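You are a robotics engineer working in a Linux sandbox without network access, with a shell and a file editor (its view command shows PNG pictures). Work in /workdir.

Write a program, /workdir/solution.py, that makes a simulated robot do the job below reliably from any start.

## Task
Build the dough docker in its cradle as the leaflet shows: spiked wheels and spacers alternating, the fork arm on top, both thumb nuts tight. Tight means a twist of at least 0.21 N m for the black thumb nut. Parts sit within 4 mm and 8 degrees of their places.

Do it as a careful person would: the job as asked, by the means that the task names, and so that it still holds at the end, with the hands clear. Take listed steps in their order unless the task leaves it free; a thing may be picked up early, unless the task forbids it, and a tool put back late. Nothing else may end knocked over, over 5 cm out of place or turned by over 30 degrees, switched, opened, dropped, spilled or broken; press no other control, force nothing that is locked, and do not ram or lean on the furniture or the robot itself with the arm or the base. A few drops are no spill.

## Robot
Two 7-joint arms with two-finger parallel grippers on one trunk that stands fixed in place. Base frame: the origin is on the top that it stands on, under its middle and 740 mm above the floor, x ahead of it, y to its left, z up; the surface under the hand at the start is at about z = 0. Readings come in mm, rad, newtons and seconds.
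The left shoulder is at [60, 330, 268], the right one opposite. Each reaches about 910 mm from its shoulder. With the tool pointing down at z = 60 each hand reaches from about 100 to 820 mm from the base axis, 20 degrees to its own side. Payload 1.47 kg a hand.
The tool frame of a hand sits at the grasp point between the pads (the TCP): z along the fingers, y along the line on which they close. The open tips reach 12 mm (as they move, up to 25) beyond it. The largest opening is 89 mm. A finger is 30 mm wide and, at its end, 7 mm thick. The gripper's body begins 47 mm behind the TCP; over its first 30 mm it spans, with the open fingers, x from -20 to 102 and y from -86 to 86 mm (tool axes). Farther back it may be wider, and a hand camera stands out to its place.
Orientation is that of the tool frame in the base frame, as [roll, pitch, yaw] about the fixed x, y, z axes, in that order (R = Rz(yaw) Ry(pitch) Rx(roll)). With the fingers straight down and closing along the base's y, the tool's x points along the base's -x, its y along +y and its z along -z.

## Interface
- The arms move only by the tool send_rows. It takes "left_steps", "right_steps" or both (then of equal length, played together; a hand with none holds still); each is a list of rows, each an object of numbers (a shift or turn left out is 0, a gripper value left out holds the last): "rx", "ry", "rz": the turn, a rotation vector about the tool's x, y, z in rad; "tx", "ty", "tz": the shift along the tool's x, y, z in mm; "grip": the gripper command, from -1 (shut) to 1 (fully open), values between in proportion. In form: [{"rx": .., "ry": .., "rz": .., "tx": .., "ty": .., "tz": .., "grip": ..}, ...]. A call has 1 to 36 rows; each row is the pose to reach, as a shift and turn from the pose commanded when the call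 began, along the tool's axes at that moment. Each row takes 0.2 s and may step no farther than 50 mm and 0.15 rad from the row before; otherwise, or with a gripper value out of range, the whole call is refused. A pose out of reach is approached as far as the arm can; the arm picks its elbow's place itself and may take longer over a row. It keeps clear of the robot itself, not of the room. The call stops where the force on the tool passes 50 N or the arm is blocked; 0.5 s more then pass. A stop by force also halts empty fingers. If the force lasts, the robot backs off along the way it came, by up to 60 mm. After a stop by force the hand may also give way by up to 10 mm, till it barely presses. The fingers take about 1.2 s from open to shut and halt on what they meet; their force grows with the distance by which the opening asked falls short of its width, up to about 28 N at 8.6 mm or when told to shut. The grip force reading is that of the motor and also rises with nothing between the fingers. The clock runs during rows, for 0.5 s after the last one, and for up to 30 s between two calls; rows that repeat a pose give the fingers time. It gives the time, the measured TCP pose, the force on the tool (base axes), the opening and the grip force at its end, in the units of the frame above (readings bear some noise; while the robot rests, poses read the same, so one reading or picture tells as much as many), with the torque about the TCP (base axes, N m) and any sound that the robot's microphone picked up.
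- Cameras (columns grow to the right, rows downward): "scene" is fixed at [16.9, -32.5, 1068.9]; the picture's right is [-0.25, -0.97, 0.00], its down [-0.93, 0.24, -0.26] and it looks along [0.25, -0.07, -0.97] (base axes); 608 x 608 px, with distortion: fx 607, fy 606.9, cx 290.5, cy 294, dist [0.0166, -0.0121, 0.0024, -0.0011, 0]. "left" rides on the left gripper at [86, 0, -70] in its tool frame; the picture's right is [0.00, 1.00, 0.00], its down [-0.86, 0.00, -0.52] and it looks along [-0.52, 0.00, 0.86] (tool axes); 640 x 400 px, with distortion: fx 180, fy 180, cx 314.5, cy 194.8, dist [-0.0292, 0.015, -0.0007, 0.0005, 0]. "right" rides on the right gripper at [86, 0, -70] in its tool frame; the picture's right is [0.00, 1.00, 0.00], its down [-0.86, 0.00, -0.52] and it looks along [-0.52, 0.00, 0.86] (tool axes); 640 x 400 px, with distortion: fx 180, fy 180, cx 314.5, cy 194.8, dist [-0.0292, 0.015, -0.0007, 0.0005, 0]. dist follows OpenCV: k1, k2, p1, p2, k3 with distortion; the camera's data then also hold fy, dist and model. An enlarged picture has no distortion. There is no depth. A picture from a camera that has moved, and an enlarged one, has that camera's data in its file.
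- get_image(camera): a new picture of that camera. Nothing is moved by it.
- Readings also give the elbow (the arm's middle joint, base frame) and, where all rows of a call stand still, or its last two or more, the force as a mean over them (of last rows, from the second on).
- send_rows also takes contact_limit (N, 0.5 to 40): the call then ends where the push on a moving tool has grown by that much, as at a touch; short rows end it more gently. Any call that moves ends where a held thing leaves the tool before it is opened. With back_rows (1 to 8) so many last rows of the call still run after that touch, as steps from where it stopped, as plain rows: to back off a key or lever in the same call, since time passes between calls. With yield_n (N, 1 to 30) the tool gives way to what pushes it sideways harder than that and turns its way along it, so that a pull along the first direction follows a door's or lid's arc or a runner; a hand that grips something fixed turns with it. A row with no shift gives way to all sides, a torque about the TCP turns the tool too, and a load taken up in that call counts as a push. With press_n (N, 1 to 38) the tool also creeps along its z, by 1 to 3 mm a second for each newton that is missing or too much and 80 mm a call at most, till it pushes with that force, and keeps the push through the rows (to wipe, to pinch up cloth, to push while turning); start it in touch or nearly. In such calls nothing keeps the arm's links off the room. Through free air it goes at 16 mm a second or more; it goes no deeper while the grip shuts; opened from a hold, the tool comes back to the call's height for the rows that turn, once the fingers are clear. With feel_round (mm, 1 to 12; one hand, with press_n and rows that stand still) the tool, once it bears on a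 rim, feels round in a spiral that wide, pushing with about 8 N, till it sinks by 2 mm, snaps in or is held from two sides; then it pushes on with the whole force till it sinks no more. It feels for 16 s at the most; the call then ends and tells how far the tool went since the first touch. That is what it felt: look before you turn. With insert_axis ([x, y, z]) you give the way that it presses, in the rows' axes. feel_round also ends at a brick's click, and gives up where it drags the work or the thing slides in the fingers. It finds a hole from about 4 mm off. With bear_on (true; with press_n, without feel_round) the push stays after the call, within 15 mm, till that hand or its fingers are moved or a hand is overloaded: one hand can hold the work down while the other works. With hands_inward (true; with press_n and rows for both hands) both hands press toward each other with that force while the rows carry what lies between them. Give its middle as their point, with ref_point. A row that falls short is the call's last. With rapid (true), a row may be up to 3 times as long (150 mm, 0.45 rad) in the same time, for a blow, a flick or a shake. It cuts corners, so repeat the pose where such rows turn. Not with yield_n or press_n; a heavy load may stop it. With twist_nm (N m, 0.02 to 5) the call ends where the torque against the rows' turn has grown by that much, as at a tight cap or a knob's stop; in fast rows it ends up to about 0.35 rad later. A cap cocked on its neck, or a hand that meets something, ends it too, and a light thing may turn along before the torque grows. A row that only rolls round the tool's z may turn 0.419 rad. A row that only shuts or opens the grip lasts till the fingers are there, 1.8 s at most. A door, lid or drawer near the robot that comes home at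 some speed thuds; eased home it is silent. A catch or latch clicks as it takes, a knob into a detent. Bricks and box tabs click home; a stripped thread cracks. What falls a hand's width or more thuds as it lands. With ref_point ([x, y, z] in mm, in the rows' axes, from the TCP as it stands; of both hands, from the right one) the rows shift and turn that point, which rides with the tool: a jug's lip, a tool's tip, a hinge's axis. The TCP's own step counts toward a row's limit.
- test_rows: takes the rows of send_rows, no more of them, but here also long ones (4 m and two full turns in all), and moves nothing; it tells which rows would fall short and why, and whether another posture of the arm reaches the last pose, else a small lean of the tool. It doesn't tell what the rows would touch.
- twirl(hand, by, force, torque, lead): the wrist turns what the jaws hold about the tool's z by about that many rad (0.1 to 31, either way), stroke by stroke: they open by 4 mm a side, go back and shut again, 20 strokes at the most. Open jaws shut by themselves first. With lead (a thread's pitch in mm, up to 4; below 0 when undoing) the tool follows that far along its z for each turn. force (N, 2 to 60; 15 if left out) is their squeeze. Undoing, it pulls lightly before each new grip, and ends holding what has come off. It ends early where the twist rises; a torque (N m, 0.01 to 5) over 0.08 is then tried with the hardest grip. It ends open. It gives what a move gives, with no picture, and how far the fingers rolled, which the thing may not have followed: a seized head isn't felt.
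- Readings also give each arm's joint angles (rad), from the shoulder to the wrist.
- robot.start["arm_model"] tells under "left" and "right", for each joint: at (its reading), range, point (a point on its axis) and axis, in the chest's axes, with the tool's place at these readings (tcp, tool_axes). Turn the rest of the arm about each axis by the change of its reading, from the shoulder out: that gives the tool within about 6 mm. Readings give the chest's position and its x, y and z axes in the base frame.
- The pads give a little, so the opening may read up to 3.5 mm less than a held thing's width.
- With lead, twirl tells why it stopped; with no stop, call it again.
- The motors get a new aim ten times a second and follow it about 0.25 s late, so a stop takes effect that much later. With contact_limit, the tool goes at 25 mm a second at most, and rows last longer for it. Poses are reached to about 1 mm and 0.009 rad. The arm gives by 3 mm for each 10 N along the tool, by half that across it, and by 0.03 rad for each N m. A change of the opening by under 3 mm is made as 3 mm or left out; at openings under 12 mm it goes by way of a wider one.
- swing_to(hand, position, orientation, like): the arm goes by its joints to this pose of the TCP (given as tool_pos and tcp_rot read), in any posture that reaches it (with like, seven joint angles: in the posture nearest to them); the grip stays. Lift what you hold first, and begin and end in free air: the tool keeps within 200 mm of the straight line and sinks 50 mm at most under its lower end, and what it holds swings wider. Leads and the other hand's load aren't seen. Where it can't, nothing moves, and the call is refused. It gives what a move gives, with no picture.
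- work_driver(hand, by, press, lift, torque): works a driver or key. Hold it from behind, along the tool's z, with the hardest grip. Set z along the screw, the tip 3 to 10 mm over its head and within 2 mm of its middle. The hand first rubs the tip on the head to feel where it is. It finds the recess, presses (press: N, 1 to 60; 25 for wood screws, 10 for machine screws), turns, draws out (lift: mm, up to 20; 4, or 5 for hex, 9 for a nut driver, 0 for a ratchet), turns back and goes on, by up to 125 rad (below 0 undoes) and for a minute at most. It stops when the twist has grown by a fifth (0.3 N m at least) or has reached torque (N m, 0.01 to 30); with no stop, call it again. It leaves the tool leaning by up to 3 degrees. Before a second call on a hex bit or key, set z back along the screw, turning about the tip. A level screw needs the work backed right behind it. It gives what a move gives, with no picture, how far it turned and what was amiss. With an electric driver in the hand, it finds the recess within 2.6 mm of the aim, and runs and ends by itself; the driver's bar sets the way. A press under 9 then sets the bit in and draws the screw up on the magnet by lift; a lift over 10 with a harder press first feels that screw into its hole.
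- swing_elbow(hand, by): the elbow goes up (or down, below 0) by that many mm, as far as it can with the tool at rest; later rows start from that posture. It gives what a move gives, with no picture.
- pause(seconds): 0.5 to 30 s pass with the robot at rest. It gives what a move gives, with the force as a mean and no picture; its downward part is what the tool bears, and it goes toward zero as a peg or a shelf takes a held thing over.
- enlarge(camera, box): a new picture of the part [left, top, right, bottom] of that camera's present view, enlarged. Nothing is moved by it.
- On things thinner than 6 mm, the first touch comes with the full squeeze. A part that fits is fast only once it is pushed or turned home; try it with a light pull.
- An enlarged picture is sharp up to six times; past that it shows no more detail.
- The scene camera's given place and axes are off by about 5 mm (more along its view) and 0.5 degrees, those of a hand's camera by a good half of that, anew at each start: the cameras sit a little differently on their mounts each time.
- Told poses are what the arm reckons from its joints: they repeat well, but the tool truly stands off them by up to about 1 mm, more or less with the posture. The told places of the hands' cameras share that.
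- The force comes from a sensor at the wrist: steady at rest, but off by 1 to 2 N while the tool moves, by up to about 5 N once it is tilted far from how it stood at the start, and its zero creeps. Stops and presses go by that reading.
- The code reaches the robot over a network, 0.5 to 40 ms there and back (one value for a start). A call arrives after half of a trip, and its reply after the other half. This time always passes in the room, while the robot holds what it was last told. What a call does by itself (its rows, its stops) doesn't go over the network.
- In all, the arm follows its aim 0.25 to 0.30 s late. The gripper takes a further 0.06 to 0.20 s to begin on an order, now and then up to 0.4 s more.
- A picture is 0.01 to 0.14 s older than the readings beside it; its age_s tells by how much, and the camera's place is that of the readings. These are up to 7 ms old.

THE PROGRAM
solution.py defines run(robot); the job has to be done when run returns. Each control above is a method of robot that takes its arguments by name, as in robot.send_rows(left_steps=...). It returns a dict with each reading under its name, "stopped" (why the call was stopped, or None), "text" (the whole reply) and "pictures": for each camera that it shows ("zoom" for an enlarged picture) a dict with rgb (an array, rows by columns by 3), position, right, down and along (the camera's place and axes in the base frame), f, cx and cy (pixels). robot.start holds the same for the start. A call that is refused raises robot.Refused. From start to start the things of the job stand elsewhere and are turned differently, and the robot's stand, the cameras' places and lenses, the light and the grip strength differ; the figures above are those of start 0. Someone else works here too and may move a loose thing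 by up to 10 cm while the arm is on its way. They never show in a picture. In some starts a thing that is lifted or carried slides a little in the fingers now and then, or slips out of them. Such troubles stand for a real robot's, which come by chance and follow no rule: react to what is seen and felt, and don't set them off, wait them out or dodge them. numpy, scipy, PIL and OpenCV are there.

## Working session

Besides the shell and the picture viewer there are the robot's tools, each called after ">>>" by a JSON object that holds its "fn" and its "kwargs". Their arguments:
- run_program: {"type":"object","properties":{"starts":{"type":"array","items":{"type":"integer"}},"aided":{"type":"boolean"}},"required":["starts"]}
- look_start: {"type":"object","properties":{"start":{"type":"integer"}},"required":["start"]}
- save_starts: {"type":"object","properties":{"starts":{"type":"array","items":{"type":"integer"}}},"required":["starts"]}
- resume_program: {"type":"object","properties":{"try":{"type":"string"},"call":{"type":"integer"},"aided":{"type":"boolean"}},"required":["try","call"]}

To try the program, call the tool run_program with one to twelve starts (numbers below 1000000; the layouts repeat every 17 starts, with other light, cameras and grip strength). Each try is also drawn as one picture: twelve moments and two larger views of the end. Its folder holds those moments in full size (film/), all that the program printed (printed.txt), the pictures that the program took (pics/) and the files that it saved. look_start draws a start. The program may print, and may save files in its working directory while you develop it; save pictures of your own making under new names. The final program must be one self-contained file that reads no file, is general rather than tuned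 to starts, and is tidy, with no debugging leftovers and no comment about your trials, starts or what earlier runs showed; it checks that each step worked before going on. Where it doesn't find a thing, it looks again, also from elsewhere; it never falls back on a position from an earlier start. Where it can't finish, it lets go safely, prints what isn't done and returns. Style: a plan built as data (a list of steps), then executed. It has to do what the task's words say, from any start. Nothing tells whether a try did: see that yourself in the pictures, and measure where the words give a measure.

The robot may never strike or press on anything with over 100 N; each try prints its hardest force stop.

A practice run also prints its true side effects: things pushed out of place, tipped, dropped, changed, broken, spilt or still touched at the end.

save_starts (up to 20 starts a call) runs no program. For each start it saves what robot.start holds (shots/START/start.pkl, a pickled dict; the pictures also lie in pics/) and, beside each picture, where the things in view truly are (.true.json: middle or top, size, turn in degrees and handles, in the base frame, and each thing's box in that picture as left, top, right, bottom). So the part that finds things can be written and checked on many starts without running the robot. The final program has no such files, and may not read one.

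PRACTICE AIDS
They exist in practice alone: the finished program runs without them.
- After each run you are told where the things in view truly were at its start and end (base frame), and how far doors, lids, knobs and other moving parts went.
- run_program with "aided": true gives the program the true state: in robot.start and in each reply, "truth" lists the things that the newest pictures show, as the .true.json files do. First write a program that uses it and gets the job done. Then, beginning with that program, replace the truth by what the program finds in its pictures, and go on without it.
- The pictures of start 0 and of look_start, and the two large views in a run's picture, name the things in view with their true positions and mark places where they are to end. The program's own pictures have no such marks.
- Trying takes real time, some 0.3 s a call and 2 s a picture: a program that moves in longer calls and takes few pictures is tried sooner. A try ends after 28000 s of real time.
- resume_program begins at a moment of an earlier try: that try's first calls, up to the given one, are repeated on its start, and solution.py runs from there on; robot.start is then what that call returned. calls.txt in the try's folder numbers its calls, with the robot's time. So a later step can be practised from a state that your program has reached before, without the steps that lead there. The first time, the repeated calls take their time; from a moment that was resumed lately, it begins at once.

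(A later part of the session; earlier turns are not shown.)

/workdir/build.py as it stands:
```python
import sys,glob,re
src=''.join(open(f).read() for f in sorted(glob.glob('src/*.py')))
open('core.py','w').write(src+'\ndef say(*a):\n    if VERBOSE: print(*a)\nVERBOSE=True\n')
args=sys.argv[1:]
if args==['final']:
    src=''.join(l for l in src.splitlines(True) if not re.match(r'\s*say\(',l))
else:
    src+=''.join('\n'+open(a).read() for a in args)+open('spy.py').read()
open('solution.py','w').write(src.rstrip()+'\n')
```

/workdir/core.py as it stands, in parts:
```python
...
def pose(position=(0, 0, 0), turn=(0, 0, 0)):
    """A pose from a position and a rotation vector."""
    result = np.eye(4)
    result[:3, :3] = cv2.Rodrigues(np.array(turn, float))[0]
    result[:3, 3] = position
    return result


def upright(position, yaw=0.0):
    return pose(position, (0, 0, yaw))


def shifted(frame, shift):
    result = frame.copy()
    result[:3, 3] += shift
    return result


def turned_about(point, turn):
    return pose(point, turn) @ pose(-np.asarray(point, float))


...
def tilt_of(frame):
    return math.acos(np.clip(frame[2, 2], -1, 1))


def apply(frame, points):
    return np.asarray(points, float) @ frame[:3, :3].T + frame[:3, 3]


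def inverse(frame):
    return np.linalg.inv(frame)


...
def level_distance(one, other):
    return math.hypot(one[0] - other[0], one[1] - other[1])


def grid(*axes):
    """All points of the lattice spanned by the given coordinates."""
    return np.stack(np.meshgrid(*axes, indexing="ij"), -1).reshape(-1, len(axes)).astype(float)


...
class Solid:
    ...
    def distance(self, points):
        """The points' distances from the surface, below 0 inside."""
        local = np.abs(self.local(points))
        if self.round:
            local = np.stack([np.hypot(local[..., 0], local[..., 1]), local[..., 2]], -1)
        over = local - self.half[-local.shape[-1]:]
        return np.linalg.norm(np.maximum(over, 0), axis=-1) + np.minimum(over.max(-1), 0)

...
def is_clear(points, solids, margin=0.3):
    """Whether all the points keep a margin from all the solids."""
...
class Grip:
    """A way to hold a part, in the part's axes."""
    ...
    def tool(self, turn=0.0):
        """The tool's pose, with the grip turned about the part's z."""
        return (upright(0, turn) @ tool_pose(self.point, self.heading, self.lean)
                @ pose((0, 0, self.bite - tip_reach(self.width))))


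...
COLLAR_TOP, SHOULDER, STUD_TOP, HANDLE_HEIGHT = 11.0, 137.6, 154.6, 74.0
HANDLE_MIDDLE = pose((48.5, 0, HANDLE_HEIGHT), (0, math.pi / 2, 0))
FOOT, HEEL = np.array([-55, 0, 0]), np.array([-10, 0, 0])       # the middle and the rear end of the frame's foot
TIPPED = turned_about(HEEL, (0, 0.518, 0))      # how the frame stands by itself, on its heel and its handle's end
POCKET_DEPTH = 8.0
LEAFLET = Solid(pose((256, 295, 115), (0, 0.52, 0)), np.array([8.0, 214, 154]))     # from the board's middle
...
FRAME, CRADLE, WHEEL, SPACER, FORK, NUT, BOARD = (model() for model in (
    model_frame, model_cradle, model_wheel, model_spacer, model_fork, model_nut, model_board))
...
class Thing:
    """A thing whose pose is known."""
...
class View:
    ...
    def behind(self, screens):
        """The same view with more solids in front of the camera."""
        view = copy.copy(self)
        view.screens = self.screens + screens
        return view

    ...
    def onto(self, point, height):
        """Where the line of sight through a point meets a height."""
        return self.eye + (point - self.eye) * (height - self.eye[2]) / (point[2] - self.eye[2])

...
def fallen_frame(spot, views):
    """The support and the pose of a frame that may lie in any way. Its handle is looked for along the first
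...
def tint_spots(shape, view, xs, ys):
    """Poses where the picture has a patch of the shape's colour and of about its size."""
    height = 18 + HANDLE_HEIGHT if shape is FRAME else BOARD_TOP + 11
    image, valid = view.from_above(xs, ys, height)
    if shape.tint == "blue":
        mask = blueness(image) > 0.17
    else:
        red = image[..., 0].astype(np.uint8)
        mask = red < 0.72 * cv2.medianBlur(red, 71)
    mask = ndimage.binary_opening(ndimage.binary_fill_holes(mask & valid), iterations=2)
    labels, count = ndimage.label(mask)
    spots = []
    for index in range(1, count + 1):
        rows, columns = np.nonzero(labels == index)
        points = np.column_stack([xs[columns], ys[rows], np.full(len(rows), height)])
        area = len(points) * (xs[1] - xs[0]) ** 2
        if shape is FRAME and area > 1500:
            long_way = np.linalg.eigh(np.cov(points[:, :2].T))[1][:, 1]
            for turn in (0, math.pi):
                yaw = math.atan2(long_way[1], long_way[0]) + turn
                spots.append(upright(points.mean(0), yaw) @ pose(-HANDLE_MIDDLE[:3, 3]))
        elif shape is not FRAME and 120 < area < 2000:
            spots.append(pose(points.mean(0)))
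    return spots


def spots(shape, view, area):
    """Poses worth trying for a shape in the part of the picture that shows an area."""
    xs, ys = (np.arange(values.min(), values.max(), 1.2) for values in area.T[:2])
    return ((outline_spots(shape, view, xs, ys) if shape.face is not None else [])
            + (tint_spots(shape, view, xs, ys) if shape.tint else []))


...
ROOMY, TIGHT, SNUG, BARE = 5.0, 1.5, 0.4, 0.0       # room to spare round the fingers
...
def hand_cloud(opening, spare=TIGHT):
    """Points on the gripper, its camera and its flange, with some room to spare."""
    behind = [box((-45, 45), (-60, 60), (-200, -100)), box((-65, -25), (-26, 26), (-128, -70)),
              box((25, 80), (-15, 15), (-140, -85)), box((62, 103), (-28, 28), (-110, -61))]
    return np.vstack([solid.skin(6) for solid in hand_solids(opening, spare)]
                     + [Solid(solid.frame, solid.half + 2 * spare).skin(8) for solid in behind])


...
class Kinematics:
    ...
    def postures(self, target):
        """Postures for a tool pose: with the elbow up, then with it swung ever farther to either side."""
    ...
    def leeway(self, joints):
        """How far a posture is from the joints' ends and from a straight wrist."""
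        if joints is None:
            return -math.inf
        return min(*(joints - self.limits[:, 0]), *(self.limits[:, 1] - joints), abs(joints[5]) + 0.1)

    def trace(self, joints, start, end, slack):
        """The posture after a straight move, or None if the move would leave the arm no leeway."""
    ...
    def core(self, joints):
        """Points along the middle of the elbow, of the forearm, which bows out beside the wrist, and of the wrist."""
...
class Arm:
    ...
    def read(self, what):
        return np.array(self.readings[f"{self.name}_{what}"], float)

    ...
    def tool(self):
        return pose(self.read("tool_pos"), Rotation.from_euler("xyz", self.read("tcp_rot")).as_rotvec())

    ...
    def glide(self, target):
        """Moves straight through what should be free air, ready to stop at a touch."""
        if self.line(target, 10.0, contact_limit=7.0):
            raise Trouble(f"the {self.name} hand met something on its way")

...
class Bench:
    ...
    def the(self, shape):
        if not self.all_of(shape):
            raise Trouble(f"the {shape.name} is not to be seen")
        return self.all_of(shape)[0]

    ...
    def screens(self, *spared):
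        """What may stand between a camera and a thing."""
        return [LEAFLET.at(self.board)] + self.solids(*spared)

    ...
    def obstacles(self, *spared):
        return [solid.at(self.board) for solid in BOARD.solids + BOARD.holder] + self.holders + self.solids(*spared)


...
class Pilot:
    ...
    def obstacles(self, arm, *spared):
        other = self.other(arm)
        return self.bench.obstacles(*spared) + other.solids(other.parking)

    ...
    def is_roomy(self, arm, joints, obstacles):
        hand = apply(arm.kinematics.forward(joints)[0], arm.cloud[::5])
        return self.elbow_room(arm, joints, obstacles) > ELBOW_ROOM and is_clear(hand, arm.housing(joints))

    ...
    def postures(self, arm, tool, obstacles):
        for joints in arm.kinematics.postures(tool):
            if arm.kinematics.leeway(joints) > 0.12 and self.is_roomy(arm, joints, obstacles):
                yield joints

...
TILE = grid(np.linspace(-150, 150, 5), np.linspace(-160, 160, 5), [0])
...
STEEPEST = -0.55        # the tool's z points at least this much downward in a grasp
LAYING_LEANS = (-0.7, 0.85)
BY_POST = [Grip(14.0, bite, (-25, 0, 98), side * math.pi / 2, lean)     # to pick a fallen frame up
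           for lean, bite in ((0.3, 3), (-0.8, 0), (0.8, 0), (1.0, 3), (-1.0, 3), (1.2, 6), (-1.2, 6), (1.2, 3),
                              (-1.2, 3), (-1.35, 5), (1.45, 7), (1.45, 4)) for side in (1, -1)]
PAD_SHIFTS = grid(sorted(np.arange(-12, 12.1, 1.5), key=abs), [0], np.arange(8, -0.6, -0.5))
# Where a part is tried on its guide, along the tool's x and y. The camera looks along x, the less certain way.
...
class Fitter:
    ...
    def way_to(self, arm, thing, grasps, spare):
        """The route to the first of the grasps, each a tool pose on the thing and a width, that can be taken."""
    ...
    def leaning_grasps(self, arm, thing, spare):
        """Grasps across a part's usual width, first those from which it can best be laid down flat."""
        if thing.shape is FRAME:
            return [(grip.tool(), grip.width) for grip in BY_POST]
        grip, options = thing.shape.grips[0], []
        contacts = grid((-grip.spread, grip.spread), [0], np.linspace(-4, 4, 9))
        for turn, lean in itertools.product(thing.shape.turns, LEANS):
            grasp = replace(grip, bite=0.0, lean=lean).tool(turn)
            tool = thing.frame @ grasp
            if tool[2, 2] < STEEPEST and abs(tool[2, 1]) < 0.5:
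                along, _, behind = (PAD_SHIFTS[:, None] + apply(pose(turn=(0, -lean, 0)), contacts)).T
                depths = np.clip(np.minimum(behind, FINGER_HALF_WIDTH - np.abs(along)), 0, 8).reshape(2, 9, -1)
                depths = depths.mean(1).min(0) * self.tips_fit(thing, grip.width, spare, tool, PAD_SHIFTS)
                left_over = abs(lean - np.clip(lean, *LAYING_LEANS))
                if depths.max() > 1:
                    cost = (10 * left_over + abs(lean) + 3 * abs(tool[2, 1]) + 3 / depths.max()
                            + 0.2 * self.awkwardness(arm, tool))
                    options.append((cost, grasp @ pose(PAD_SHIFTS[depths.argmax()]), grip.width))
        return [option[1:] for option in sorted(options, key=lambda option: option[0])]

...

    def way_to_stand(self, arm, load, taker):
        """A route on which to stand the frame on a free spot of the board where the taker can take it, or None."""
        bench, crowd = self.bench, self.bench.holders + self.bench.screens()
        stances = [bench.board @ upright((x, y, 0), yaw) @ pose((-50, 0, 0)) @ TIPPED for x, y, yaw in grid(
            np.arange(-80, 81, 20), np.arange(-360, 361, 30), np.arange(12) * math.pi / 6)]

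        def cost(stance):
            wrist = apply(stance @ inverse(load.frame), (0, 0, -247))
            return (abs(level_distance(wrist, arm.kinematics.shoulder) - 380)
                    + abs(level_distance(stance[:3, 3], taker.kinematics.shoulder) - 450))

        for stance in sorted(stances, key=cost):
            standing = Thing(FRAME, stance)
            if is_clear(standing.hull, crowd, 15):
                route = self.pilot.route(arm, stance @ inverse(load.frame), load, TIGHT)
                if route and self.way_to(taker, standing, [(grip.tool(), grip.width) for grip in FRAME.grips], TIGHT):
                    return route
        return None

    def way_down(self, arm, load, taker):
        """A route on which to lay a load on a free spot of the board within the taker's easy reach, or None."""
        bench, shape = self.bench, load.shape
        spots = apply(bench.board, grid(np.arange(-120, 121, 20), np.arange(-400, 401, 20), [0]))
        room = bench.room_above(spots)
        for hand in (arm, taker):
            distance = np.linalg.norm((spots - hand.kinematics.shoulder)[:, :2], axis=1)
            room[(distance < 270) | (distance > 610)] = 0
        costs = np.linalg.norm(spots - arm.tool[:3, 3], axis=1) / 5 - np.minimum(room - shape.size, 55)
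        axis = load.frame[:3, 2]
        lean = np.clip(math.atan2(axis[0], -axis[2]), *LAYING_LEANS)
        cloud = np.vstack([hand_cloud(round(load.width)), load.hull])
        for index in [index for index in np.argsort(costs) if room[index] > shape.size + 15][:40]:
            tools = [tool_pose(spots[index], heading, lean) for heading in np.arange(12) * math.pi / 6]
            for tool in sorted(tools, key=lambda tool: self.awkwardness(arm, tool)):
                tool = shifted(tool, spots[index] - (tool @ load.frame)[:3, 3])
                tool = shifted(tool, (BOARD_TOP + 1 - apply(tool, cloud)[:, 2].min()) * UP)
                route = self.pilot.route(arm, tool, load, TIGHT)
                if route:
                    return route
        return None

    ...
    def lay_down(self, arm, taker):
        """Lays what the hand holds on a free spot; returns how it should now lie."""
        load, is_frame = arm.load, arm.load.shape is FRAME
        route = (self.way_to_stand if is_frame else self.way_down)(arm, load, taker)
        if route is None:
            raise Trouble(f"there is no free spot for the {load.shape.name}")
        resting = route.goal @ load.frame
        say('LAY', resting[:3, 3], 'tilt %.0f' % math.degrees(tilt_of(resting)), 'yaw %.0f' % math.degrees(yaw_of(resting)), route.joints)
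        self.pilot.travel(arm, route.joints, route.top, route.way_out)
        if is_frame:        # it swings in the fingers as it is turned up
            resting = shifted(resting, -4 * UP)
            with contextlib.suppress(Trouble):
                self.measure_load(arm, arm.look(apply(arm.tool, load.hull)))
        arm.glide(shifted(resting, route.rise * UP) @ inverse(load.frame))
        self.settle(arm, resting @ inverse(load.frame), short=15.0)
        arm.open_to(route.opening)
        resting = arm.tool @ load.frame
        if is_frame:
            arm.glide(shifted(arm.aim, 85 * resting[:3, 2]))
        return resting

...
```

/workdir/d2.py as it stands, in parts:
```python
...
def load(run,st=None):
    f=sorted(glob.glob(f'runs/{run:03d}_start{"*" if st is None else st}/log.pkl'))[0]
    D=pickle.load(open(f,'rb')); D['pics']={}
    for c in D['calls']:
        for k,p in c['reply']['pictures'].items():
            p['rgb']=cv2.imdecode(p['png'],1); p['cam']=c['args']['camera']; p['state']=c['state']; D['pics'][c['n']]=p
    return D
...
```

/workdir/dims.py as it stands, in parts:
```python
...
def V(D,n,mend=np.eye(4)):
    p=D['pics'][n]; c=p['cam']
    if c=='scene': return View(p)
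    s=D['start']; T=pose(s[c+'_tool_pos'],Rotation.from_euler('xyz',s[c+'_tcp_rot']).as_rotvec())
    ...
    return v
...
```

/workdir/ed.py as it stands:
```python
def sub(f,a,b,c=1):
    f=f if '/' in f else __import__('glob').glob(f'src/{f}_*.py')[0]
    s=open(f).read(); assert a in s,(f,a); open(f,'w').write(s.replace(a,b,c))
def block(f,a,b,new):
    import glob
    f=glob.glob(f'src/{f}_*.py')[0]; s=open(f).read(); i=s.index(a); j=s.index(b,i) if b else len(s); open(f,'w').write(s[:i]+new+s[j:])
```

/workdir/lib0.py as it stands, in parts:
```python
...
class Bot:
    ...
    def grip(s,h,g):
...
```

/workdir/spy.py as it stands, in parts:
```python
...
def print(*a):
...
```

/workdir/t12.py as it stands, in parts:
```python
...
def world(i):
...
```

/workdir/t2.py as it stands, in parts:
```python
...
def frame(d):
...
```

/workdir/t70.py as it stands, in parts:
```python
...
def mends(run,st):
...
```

View /workdir/runs/045_start4/film.png

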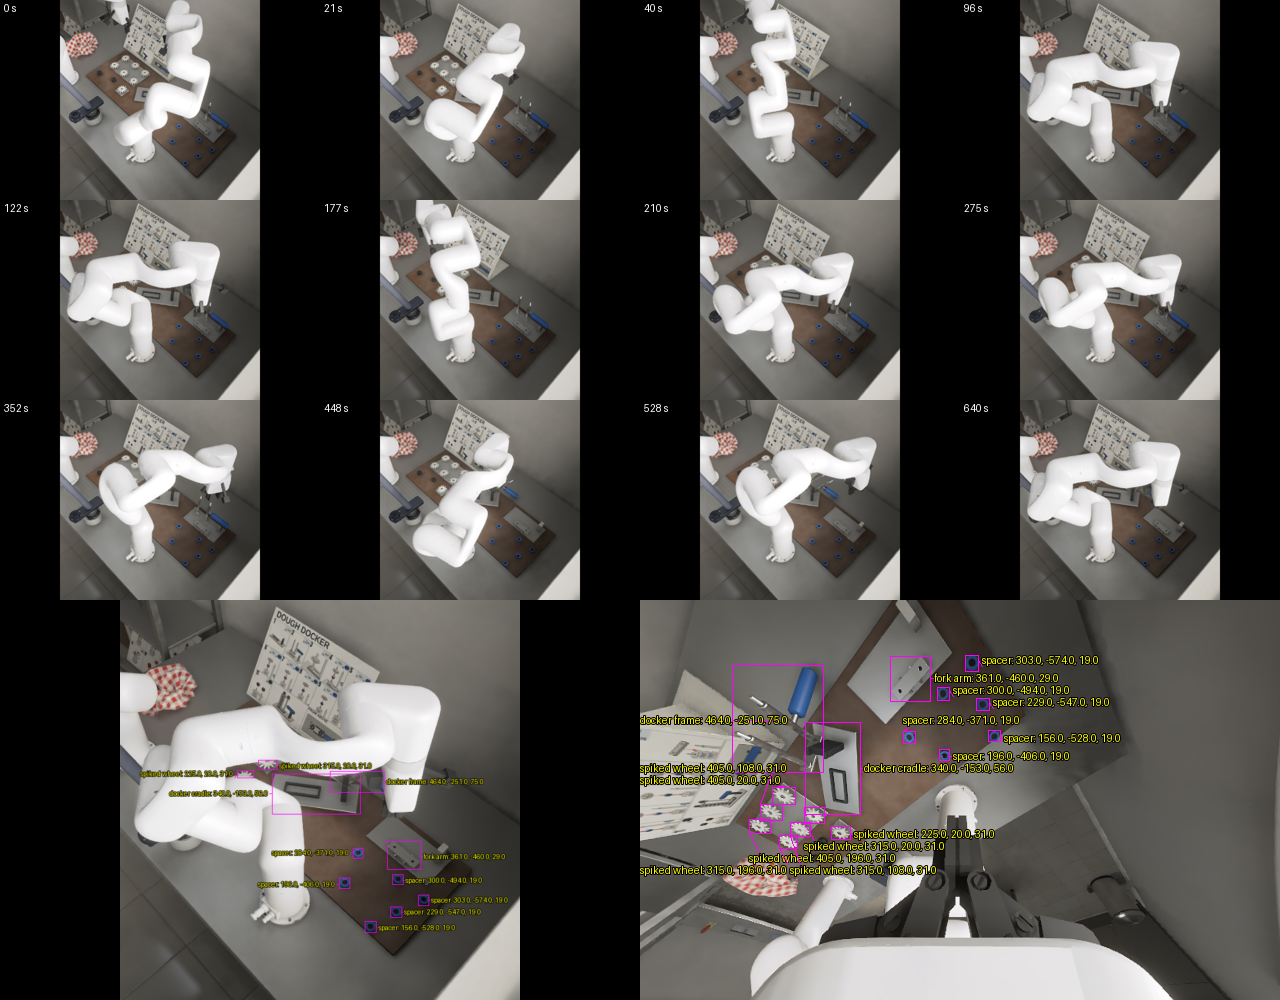

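```bash
cd /workdir && cat t12.py t73.py; cat src/f_arm.py | sed -n 1,120p
```

```text
# offline planning check with true poses
from d2 import *
import sys,time
class R:
    Refused=KeyError
    def __init__(s,st): s.start=st
names={'docker cradle':CRADLE,'docker frame':FRAME,'spiked wheel':WHEEL,'spacer':SPACER,'fork arm':FORK}
def world(i):
    st=start(i); r=R(st); rd=dict(st)
    bench=Bench(st,[Arm(r,rd,n) for n in ('right','left')]); pilot=Pilot(bench); f=Fitter(bench,pilot,None)
    bench.board=upright(F(i)*(1,1,0)+(-115,293,14)); pilot.choose_parking()
    for t in truth(i):
        sh=names.get(t['name']) or (NUT if 'nut' in t['name'] else None)
        if sh is None: continue
        P=upright(t['centre'],math.radians(t.get('yaw') or 0))
        if sh is CRADLE: P=P@pose((-34.8,0,-32.5))
        if sh is FRAME: P=P@pose((0,0,-77.3))
        if t.get('tilt',0)>5: P=pose(t['centre'],(0,-math.radians(t['tilt']),0))
        bench.add(Thing(sh,P))
    return bench,pilot,f
if __name__=='__main__':
  for i in map(int,sys.argv[1:]) if sys.argv[1:] else range(17):
    t0=time.time(); bench,pilot,f=world(i); plan=make_plan(); out=[]
    print(i,'park',[round(a.parking[0],1) for a in bench.arms],'cradle',bench.the(CRADLE).position.round(),round(math.degrees(yaw_of(bench.the(CRADLE).frame))),{s.name:bench.missing(s) for s in KINDS if bench.missing(s)})
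    for step in plan:
        sh=step.shape
        takers=[(a,st) for st in sh.grips for a in bench.arms if f.way_in(a,step,Thing(sh,inverse(st.tool()),st.width))]
        parts=bench.all_of(sh); s=''.join(sorted({a.name[0] for a,_ in takers})) or 'NONE'
        got=None
        for spare,part,(arm,st) in itertools.product((ROOMY,TIGHT),parts,takers):
            part.frame=righted(part)
            if f.way_to(arm,part,f.square_grasps(arm,part,st),spare): got=part; s+=':'+arm.name[0].upper()+('' if spare==ROOMY else 't')+(str(sh.grips.index(st)) if st!=sh.grips[0] else ''); break
        if not got and parts:
            got=parts[0]; a,h,g=next(((a,h,g) for g,sp in ((f.leaning_grasps,TIGHT),(f.leaning_grasps,SNUG)) for a in sorted(bench.arms,key=lambda a:level_distance(a.kinematics.shoulder,got.position)) for h in [f.way_to(a,got,g(a,got,sp),sp)] if h),(None,None,None)); s+=':'+(a.name[0]+g.__name__[0].upper()+'%.0f%s'%(math.degrees(math.asin(h.goal[2,0])),h.load.frame[:3,3].round(1))+('' if f.way_down(a,h.load,takers[0][0]) else 'NOLAY') if h else 'NOHOLD')
        if got: bench.things.remove(got)
        if sh is FRAME:
            c=bench.the(CRADLE); bench.things.remove(c); bench.things.append(Thing(FRAME,c.frame@pose(-FOOT))); bench.built.append(Thing(CRADLE,pose(FOOT)))
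        else: bench.built.append(Thing(sh,step.seat))
        out.append(s)
    print('   ',' | '.join(out),'%.0fs'%(time.time()-t0),flush=True)
# pick feasibility for a frame on its side
import sys,time
from t12 import *
core.VERBOSE=False
rng=np.random.default_rng(int(sys.argv[1]))
def drop(bench,P):
    obst=[s for s in bench.obstacles() if s.distance(P[:3,3])<300]
    best=None
    for r in np.radians(np.arange(-15,16,3)):
      for p in np.radians(np.arange(-9,10,3)):
        Q=P@pose(turn=(r,0,p)); Q=shifted(Q,-(apply(Q,FRAME.hull)[:,2].min())*UP)
        for k in range(60):
            if is_clear(apply(Q,FRAME.hull),obst,-0.5): break
            Q=shifted(Q,UP*1.0)
        h=apply(Q,(-15,0,65))[2]
        if best is None or h<best[0]: best=(h,Q)
    return best
for k in range(int(sys.argv[2])):
    i=int(rng.integers(17)); bench,pilot,f=world(i); fr=bench.the(FRAME); cr=bench.the(CRADLE); bench.things.remove(fr)
    while 1:
        u=rng.uniform(0.2,1.1); c=fr.position*(1-u)+cr.position*u+rng.normal(0,50,3)
        P=upright(c,rng.uniform(0,6.3))@pose(turn=(rng.choice([-1,1])*math.pi/2,0,0))@pose((0,0,-65))
        h,Q=drop(bench,P)
        if h<45: break
    t=Thing(FRAME,Q); bench.things.append(t); t0=time.time(); out=[]
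    for arm in bench.arms:
        for sp in (TIGHT,SNUG):
            ok=[g for g in BY_POST if f.way_to(arm,t,[(g.tool(),14)],sp)]
            if ok: break
        out.append(arm.name[0]+(':' if sp==TIGHT else '!')+' '.join(sorted({'%+.2f/%d'%(g.lean,g.bite) for g in ok},key=lambda s:abs(float(s[:5])))[:3]))
    print(i,apply(Q,(-25,0,98)).round().tolist(),'studs to %.0f'%math.degrees(math.atan2(Q[1,2],Q[0,2])),'tilt %.0f'%math.degrees(tilt_of(Q)),out,'%.0fs'%(time.time()-t0),flush=True)
# ---------------------------------------------------------------- the arms

FULL_OPENING, EMPTY = 88.8, 2.5
FINGER_HALF_WIDTH = 15.0
ROOMY, TIGHT, SNUG, BARE = 5.0, 1.5, 0.4, 0.0       # room to spare round the fingers
KEEP_OUT = 72.0     # the radius of a link, with the distance that the robot keeps from it
ELBOW_BENDS = (0.55, 3.08)      # from nearly stretched to where the forearm nears the shoulder
SWIVELS = (0.25, -0.25, 0.5, -0.5, 0.8, -0.8)


def tip_reach(opening):
    """How far the finger tips stand beyond the TCP; they swing on links 55 mm long."""
    return math.sqrt(55.0 ** 2 - (opening / 2 - 8.9) ** 2) - 30.0


def hand_solids(opening, spare=0.0):
    """The gripper in the tool frame. `spare` widens the fingers, and the rest by three times as much."""
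    tip, inner, wide = tip_reach(opening), opening / 2, 3 * spare
    solids = [box((-24 - wide, 24 + wide), (-52 - wide, 52 + wide), (-100, -47 + wide))]
    for side in (1, -1):
        for half_width, thickness, z in ((FINGER_HALF_WIDTH, 7, (-38, 0)), (10, 13, (-45, -15)),
                                         (16, 17, (-75, -38)), (10, 42 + spare, (-95, -48))):
            solids.append(box((-half_width - spare, half_width + spare),
                              (side * inner, side * (inner + thickness + spare)), tip + np.array(z)))
    return solids


@functools.lru_cache(None)
def hand_cloud(opening, spare=TIGHT):
    """Points on the gripper, its camera and its flange, with some room to spare."""
    behind = [box((-45, 45), (-60, 60), (-200, -100)), box((-65, -25), (-26, 26), (-128, -70)),
              box((25, 80), (-15, 15), (-140, -85)), box((62, 103), (-28, 28), (-110, -61))]
    return np.vstack([solid.skin(6) for solid in hand_solids(opening, spare)]
                     + [Solid(solid.frame, solid.half + 2 * spare).skin(8) for solid in behind])


def wrap_wrist(joints):
    return np.r_[joints[:4], wrap(joints[4:])]


class Kinematics:
    """One arm's chain of joints, from the robot's own arm model."""

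    def __init__(self, model, chest):
        self.rest = np.array(model["at"])
        self.limits = np.array(model["range"])
        self.limits[3] = ELBOW_BENDS
        self.points = np.array(model["point"]) + chest
        self.axes = unit(np.array(model["axis"]))
        self.tool = pose(np.array(model["tcp"]) + chest, turn_of(np.array(model["tool_axes"]).T))
        self.shoulder = self.points[0]

    def forward(self, joints):
        """The tool's pose, and a point on each joint's axis with that axis."""
        chain, points, axes = np.eye(4), [], []
        for point, axis, angle in zip(self.points, self.axes, joints - self.rest):
            points.append(apply(chain, point))
            axes.append(chain[:3, :3] @ axis)
            link = pose(turn=axis * angle)
            link[:3, 3] = point - link[:3, :3] @ point
            chain = chain @ link
        return chain @ self.tool, np.array(points), np.array(axes)

    def steer(self, joints, target, free=1.0):
        """The posture for a tool pose that takes the least turning of the free joints, or None."""
        for _ in range(15):
            tool, points, axes = self.forward(joints)
            spin = cv2.Rodrigues(target[:3, :3] @ tool[:3, :3].T)[0].ravel()
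            error = np.r_[(target[:3, 3] - tool[:3, 3]) / 300, spin]
            if np.abs(error).max() < 5e-4:
                return joints
            jacobian = np.vstack([np.cross(axes, tool[:3, 3] - points).T / 300, axes.T]) * free
            step = free * (jacobian.T @ np.linalg.solve(jacobian @ jacobian.T + 1e-5 * np.eye(6), error))
            joints = joints + step * min(1.0, 0.5 / np.abs(step).max())
        return None

    def postures(self, target):
        """Postures for a tool pose: with the elbow up, then with it swung ever farther to either side."""
        reach = target[:3, 3] - 247 * target[:3, 2] - self.shoulder
        if np.linalg.norm(reach) > 730:
            return
        plain = np.array([math.atan2(reach[1], reach[0]) * np.sign(self.axes[0, 2]), 0, 0, 2.0, 0, 1.2, 0])
        tool, _, axes = self.forward(plain)
        plain[6] = yaw_of(inverse(tool) @ target) * np.sign(axes[6] @ tool[:3, 2])
        plain = self.steer(plain, target, free=np.arange(7) != 2)
        if plain is None:
            return
        yield wrap_wrist(plain)
        wrist = self.forward(plain)[1][5] - self.shoulder
        axis = unit(np.array([math.hypot(*wrist[:2]), 0, wrist[2]]))
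        for swivel in SWIVELS:
            upper_arm = Rotation.from_rotvec(swivel * axis) * Rotation.from_rotvec((0, plain[1], 0))
            angles = upper_arm.as_euler("ZYZ")
            if abs(angles[2]) > math.pi / 2:
                angles = wrap(angles * (1, -1, 1) + (math.pi, 0, math.pi))
            joints = self.steer(np.r_[plain[0] + angles[0], angles[1:], plain[3:]], target, free=(0.2,) * 3 + (1,) * 4)
            if joints is not None:
                yield wrap_wrist(joints)

    def leeway(self, joints):
        """How far a posture is from the joints' ends and from a straight wrist."""
        if joints is None:
            return -math.inf
        return min(*(joints - self.limits[:, 0]), *(self.limits[:, 1] - joints), abs(joints[5]) + 0.1)

    def trace(self, joints, start, end, slack):
        """The posture after a straight move, or None if the move would leave the arm no leeway."""
        slack = min(slack, self.leeway(joints) - 0.005)
        for target in between(start, end, 35):
            joints, before = self.steer(joints, target), joints
            if self.leeway(joints) < slack or np.abs(joints - before).max() > 0.45:
                return None
        return joints

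    def spine(self, joints):
        """The shoulder, the elbow, the wrist and the flange."""
        tool, points, _ = self.forward(joints)
        return np.array([points[1], points[3], points[5], apply(tool, (0, 0, -200))])

    def core(self, joints):
```

```bash
cd /workdir && python3 build.py >/dev/null; cat > t80.py <<'E'
# hints for the fallen frame in the logged tiles, with and without the floor filter
from t70 import *
import sys,core
from t12 import world
st=int(sys.argv[1]); run=int(sys.argv[2]) if sys.argv[2:] else 45; D=load(run,st); M=mends(run,st); bench,_,_=world(st%17); bench.things.remove(bench.the(FRAME))
lines=open(f'runs/{run:03d}_start{st}/trace.txt').read().split('\n'); seen=False; pics=[]
for l in lines:
    if '(dev)' in l: seen=True
    if seen and ' enlarge ' in l: pics.append(int(l[1:].split()[0]))
    if seen and 'not to be seen' in l: break
foot=FRAME.foot
for n in pics[:12]:
    v=V(D,n,M[D['pics'][n]['cam']]); c=v.onto(v.eye+v.frame[:3,2],14); area=apply(upright(c),TILE)
    for spot in spots(FRAME,v.behind(bench.screens()),area):
        w=v.behind(bench.screens(Thing(FRAME,spot))); out=[]
        for filt in (1,0):
            FRAME.foot=foot if filt else (lambda f:0)
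            sc,fr=fallen_frame(spot,[w]); FRAME.foot=foot; out.append('%.2f %s tilt %.0f foot %.0f'%(sc,fr[:3,3].round(),math.degrees(tilt_of(fr)),foot(fr)))
        print(n,(spot@HANDLE_MIDDLE)[:3,3].round(),out,flush=True)
E
(OMP_NUM_THREADS=1 timeout 400 python3 t80.py 4 > o1.txt 2>&1 &  OMP_NUM_THREADS=1 timeout 400 python3 t80.py 3 > o2.txt 2>&1; wait); cat o1.txt o2.txt | cut -c1-220
```

```text
(no output)
```

```bash
cd /workdir && for s in 3 4; do awk '/\(dev\)/{f=1} f' runs/045_start$s/trace.txt | grep enlarge | head -10 | awk '{printf "%s,", substr($1,2)}'; echo; done; cat t44.py
```

```text
148,150,152,154,156,158,160,162,164,166,
149,151,153,155,157,159,161,163,165,167,
from dims import *
import sys
ims=[]
for a in sys.argv[1:]:
    run,st,ns=a.split(':'); D=load(int(run),int(st))
    for n in map(int,ns.split(',')):
        im=(255*(D['pics'][n]['rgb']/255.)**.7).astype(np.uint8); s=min(390/im.shape[1],300/im.shape[0])
        ims.append(label(cv2.resize(im,None,fx=s,fy=s,interpolation=cv2.INTER_AREA),f'{st}:{n}'))
tile(ims,'t44.png',4)
```

```bash
cd /workdir && python3 t44.py 45:3:148,150,152,154,156,158,160,162 45:4:149,151,153,155,157,159,161,163
```

```text
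(no output)
```

View /workdir/t44.png

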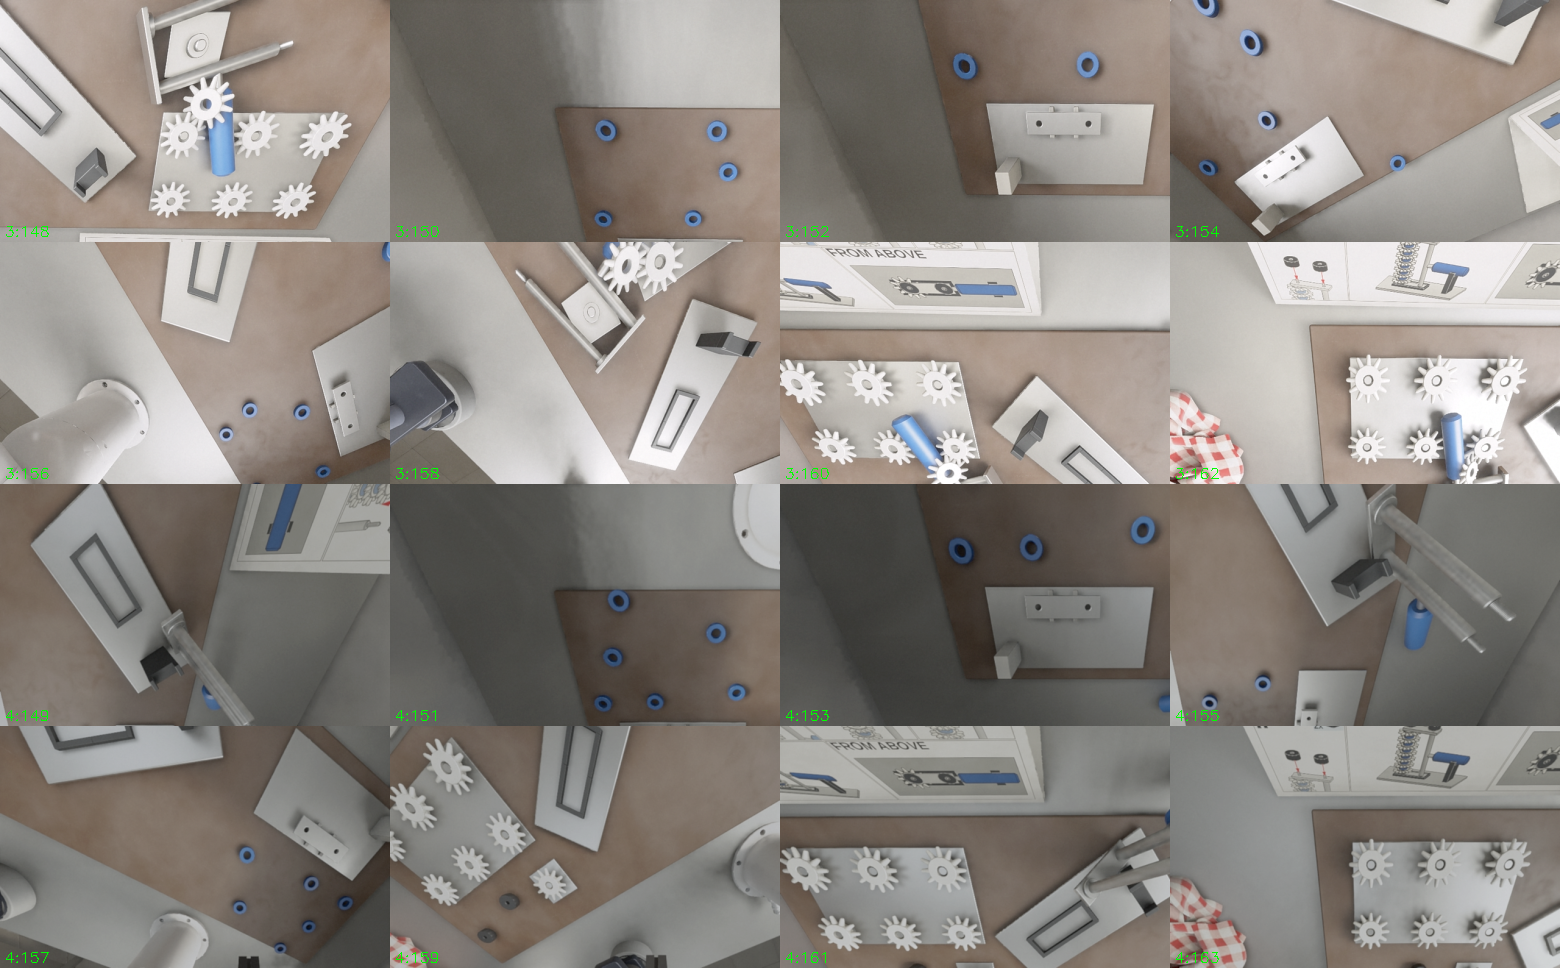

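```bash
cd /workdir && cat > t81.py <<'E'
import sys,time
from t12 import *
core.VERBOSE=False
for i,p,yaw,mid in ((12,(232.8,-341,26.4),-148.3,(273,-407)),(9,(492.4,-263,12.4),-99.5,(569,-277))):
    bench,pilot,f=world(i); bench.things.remove(bench.the(FRAME))
    Q=min((upright(p,math.radians(yaw))@pose(turn=(s*math.pi/2,0,0)) for s in (1,-1)),key=lambda Q:np.linalg.norm(apply(Q,(0,0,77))[:2]-mid))
    t=Thing(FRAME,Q); bench.things=[x for x in bench.things if x.shape is not SPACER or min(s.distance(x.position) for s in t.solids)>13]; bench.things.append(t); arm=bench.arms[0]
    print(i,'grip point',apply(Q,(-25,0,98)).round(),'studs to',Q[:3,2].round(2),'handle to',Q[:3,0].round(2))
    obst=pilot.obstacles(arm,t)
    for g in BY_POST:
        goal=Q@g.tool()
        if goal[2,2]>STEEPEST: continue
        hand=np.vstack([hand_cloud(w,SNUG) for w in (14,19)]); P=apply(goal,hand); d=[(s.distance(P).min(),k) for k,s in enumerate(obst)]; m,k=min(d)
        post=list(arm.kinematics.postures(goal))
        print('  lean %.2f bite %d side %+d'%(g.lean,g.bite,np.sign(g.heading)),'clear %.1f'%m,obst[k].frame[:3,3].round() if m<.3 else '',hand[obst[k].distance(P).argmin()].round() if m<.3 else '','leeways',[round(arm.kinematics.leeway(j),2) for j in post],'roomy',[int(pilot.is_roomy(arm,j,obst)) for j in post],bool(f.way_to(arm,t,[(g.tool(),14)],SNUG)))
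E
OMP_NUM_THREADS=1 python3 t81.py | cut -c1-230
```

```text
12 grip point [ 306. -411.   26.] studs to [ 0.53 -0.85  0.  ] handle to [-0.85 -0.53  0.  ]
  lean -0.80 bite 0 side +1 clear -4.3 [ 289. -426.   19.] [-10. -17.  25.] leeways [np.float64(0.12), np.float64(0.32), np.float64(-0.06), np.float64(0.53), np.float64(0.05), np.float64(0.73), np.float64(0.19)] roomy [1, 1, 1, 1,
  lean 0.80 bite 0 side -1 clear -7.6 [ 420. -533.   48.] [104. -29. -96.] leeways [np.float64(0.73), np.float64(0.72), np.float64(0.75), np.float64(0.72), np.float64(0.77), np.float64(0.73), np.float64(0.79)] roomy [1, 1, 1, 1, 1
  lean 1.00 bite 3 side -1 clear -3.8 [ 289. -426.   19.] [10. 17. 25.] leeways [np.float64(0.55), np.float64(0.54), np.float64(0.57), np.float64(0.55), np.float64(0.59), np.float64(0.57), np.float64(0.62)] roomy [1, 1, 1, 1, 1, 1
  lean -1.00 bite 3 side +1 clear -3.8 [ 289. -426.   19.] [-10. -17.  25.] leeways [np.float64(0.17), np.float64(0.4), np.float64(-0.03), np.float64(0.55), np.float64(0.0), np.float64(0.57), np.float64(0.15)] roomy [1, 1, 1, 1, 1
  lean 1.20 bite 6 side -1 clear -4.4 [ 289. -426.   19.] [ 5. 17. 25.] leeways [np.float64(0.38), np.float64(0.37), np.float64(0.4), np.float64(0.38), np.float64(0.42), np.float64(0.41), np.float64(0.45)] roomy [1, 1, 1, 1, 1, 1,
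  lean -1.20 bite 6 side +1 clear -4.4 [ 289. -426.   19.] [ -5. -17.  25.] leeways [np.float64(0.26), np.float64(0.37), np.float64(0.04), np.float64(0.38), np.float64(-0.05), np.float64(0.41), np.float64(0.12)] roomy [1, 1, 1, 1,
  lean 1.20 bite 3 side -1 clear -3.6 [ 289. -426.   19.] [10. 17. 25.] leeways [np.float64(0.38), np.float64(0.38), np.float64(0.4), np.float64(0.39), np.float64(0.43), np.float64(0.41), np.float64(0.46)] roomy [1, 1, 1, 1, 1, 1,
  lean -1.20 bite 3 side +1 clear -3.6 [ 289. -426.   19.] [-10. -17.  25.] leeways [np.float64(0.26), np.float64(0.38), np.float64(0.05), np.float64(0.39), np.float64(-0.06), np.float64(0.41), np.float64(0.11)] roomy [1, 1, 1, 1,
  lean -1.35 bite 5 side +1 clear -4.3 [ 289. -426.   19.] [-10. -17.  25.] leeways [np.float64(0.26), np.float64(0.26), np.float64(0.1), np.float64(0.28), np.float64(-0.08), np.float64(0.31), np.float64(0.07)] roomy [1, 1, 1, 1, 
  lean 1.45 bite 7 side -1 clear -4.3 [ 289. -426.   19.] [ 5. 14. 25.] leeways [np.float64(0.18), np.float64(0.19), np.float64(0.2), np.float64(0.21), np.float64(0.23), np.float64(0.24), np.float64(0.26)] roomy [1, 1, 1, 1, 1, 1,
  lean 1.45 bite 4 side -1 clear -2.3 [ 289. -426.   19.] [10. 17. 25.] leeways [np.float64(0.18), np.float64(0.19), np.float64(0.2), np.float64(0.21), np.float64(0.23), np.float64(0.25), np.float64(0.26)] roomy [1, 1, 1, 1, 1, 1,
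9 grip point [ 593. -255.   12.] studs to [ 0.99 -0.17  0.  ] handle to [-0.17 -0.99  0.  ]
  lean -0.80 bite 0 side +1 clear -120.8 [938.  28. 714.] [ -46.   61. -201.] leeways [] roomy [] False
  lean 0.80 bite 0 side -1 clear -120.8 [938.  28. 714.] [  46.  -61. -201.] leeways [] roomy [] False
  lean 1.00 bite 3 side -1 clear -89.9 [938.  28. 714.] [  46.  -61. -201.] leeways [np.float64(0.51), np.float64(0.51), np.float64(0.5), np.float64(0.51), np.float64(0.49), np.float64(0.49), np.float64(0.47)] roomy [0, 0, 0, 0, 0
  lean -1.00 bite 3 side +1 clear -89.9 [938.  28. 714.] [ -46.   61. -201.] leeways [np.float64(0.12), np.float64(0.23), np.float64(0.02), np.float64(0.34), np.float64(-0.08), np.float64(0.45), np.float64(-0.0)] roomy [0, 0, 0, 0
  lean 1.20 bite 6 side -1 clear -69.7 [938.  28. 714.] [ 104.  -29. -111.] leeways [np.float64(0.91), np.float64(0.91), np.float64(0.9), np.float64(0.9), np.float64(0.89), np.float64(0.88), np.float64(0.86)] roomy [0, 0, 0, 0, 0,
  lean -1.20 bite 6 side +1 clear -53.9 [938.  28. 714.] [ -46.   61. -201.] leeways [np.float64(0.13), np.float64(0.28), np.float64(-0.01), np.float64(0.41), np.float64(-0.04), np.float64(0.56), np.float64(0.09)] roomy [0, 0, 0, 
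  lean 1.20 bite 3 side -1 clear -70.8 [938.  28. 714.] [ 104.  -29. -111.] leeways [np.float64(0.9), np.float64(0.9), np.float64(0.9), np.float64(0.89), np.float64(0.88), np.float64(0.87), np.float64(0.86)] roomy [0, 0, 0, 0, 0, 
  lean -1.20 bite 3 side +1 clear -54.9 [938.  28. 714.] [ -46.   61. -201.] leeways [np.float64(0.13), np.float64(0.27), np.float64(-0.01), np.float64(0.41), np.float64(-0.04), np.float64(0.56), np.float64(0.09)] roomy [0, 0, 0, 
  lean -1.35 bite 5 side +1 clear -25.0 [938.  28. 714.] [ -46.   61. -201.] leeways [np.float64(0.15), np.float64(0.33), np.float64(-0.02), np.float64(0.49), np.float64(-0.0), np.float64(0.64), np.float64(0.13)] roomy [0, 0, 0, 0
  lean 1.45 bite 7 side -1 clear -44.9 [938.  28. 714.] [ 104.  -29. -111.] leeways [np.float64(0.96), np.float64(0.98), np.float64(1.0), np.float64(1.06), np.float64(1.09), np.float64(1.13), np.float64(1.13)] roomy [0, 0, 0, 0, 0
  lean 1.45 bite 4 side -1 clear -45.2 [938.  28. 714.] [ 104.  -29. -111.] leeways [np.float64(0.97), np.float64(0.99), np.float64(1.01), np.float64(1.06), np.float64(1.1), np.float64(1.14), np.float64(1.14)] roomy [0, 0, 0, 0, 0
```

```bash
cd /workdir && cat > e_tmp.py <<'E'
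from ed import *
sub('e','if shape is FRAME and area > 1500:','if shape is FRAME and area > 650:')
block('i','BY_POST = [','PAD_SHIFTS =','''# Grasps, each a tool pose and a width, for a frame that has fallen: by the post it can be stood up again,
# by the handle only be laid elsewhere.
BY_POST = [(Grip(14.0, bite, (-25, 0, height), side * math.pi / 2, lean).tool(), 14.0) for height in (98, 118)
           for lean, bite in ((0.3, 3), (-0.8, 0), (0.8, 0), (1.0, 3), (-1.0, 3), (1.2, 6), (-1.2, 6), (1.2, 3),
                              (-1.2, 3), (-1.35, 5), (1.45, 7), (1.45, 4)) for side in (1, -1)]
BY_HANDLE = [(pose((x, 0, HANDLE_HEIGHT), (roll, 0, 0)) @ Grip(27.0, 7.0, heading=heading, lean=lean).tool(), 27.0)
             for x, lean, roll, heading in grid((18, 40), (0, 0.4, -0.4), (1.6, -1.6, 1.2, -1.2, 2, -2), (0, math.pi))]
''')
sub('i','''            return [(grip.tool(), grip.width) for grip in BY_POST]
''','''            return BY_POST + BY_HANDLE
''')
block('i','    def way_to_stand(','    def way_down(','''    def way_to_stand(self, arm, load, taker):
        """A route on which to put the frame on a free spot of the board where the taker can take it, or None.
        It is stood up if the grasp allows that, and else laid on its side."""
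        bench, crowd, grasp = self.bench, self.bench.holders + self.bench.screens(), inverse(load.frame)
        upright_grasps = [(grip.tool(), grip.width) for grip in FRAME.grips]
        spots = [bench.board @ upright((x, y, 0), yaw) for x, y, yaw in grid(
            np.arange(-80, 81, 20), np.arange(-360, 361, 30), np.arange(12) * math.pi / 6)]

        def cost(stance):
            return (abs(level_distance(apply(stance @ grasp, (0, 0, -247)), arm.kinematics.shoulder) - 380)
                    + abs(level_distance(stance[:3, 3], taker.kinematics.shoulder) - 450))

        for attitude, grasps in ((TIPPED, upright_grasps), *((side, BY_POST[:18]) for side in SIDELONG)):
            if apply(attitude @ grasp, hand_cloud(round(load.width)))[:, 2].min() < 1:
                continue
            for stance in sorted((spot @ attitude for spot in spots), key=cost):
                resting = Thing(FRAME, stance)
                route = is_clear(resting.hull, crowd, 15) and self.pilot.route(arm, stance @ grasp, load, TIGHT)
                if route and self.way_to(taker, resting, grasps, TIGHT):
                    return route
        return None

''')
sub('c','''TIPPED = turned_about(HEEL, (0, 0.518, 0))      # how the frame stands by itself, on its heel and its handle's end
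''','''# How the frame rests by itself: on its heel and its handle's end, or on one of its sides.
TIPPED = pose((-50, 0, 0)) @ turned_about(HEEL, (0, 0.518, 0))
SIDELONG = [pose((0, 75 * side, 13.5), (side * math.pi / 2, 0, 0)) for side in (1, -1)]
''')
sub('i','''        if is_frame:
            arm.glide(shifted(arm.aim, 85 * resting[:3, 2]))
''','''        if is_frame and resting[2, 2] > 0.5:
            arm.glide(shifted(arm.aim, 85 * resting[:3, 2]))
''')
E
python3 e_tmp.py && python3 build.py >/dev/null && cat > t82.py <<'E'
import sys,time
from t12 import *
core.VERBOSE=False
print('self clearance', min(min(s.distance(apply(g,hand_cloud(w+12,0))).min() for s in FRAME.bulk) for g,w in BY_HANDLE), min(min(s.distance(apply(g,hand_cloud(w+5,0))).min() for s in FRAME.bulk) for g,w in BY_POST))
print([round(FRAME.foot(a),1) for a in (TIPPED,*SIDELONG)],[apply(a,FRAME.hull).mean(0).round() for a in (TIPPED,*SIDELONG)])
for i,p,yaw,mid in ((12,(232.8,-341,26.4),-148.3,(273,-407)),(9,(492.4,-263,13),-99.5,(569,-277))):
    bench,pilot,f=world(i); bench.things.remove(bench.the(FRAME))
    Q=min((upright(p,math.radians(yaw))@pose(turn=(s*math.pi/2,0,0)) for s in (1,-1)),key=lambda Q:np.linalg.norm(apply(Q,(0,0,77))[:2]-mid))
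    t=Thing(FRAME,Q); bench.things=[x for x in bench.things if x.shape is not SPACER or min(s.distance(x.position) for s in t.solids)>13]; bench.things.append(t); arm=bench.arms[0]
    for k in range(3):
        t0=time.time(); r=f.way_to(arm,t,f.leaning_grasps(arm,t,TIGHT),TIGHT); print(i,'pick',r and (r.load.width,inverse(r.load.frame)[:3,3].round(),r.goal[:3,2].round(2)),'%.0fs'%(time.time()-t0))
        if not r: break
        bench.things.remove(t); t0=time.time(); w=f.way_to_stand(arm,r.load,arm); P=w and w.goal@r.load.frame
        print('   lay',w and (P[:3,3].round(),round(math.degrees(tilt_of(P))),w.goal[:3,2].round(2)),'%.0fs'%(time.time()-t0))
        if not w or P[2,2]>.5: break
        t=Thing(FRAME,P); bench.things.append(t)
E
OMP_NUM_THREADS=1 python3 t82.py | cut -c1-230
```

```text
self clearance 0.2089095807208068 2.5009196797273834
[0.0, 0.5, 0.5] [array([-46.,  -0.,  89.]), array([-42., -10.,  14.]), array([-42.,  10.,  14.])]
12 pick None 1s
9 pick (27.0, array([ 18., -18.,  73.]), array([ 0.03, -0.  , -1.  ])) 0s
   lay (array([ 382., -197.,   27.]), 90, array([-0.01,  0.03, -1.  ])) 2s
9 pick (14.0, array([-25., -18., 115.]), array([ 0.35, -0.6 , -0.72])) 0s
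   lay (array([429., -76.,   9.]), 30, array([ 0.66, -0.45, -0.61])) 1s
```

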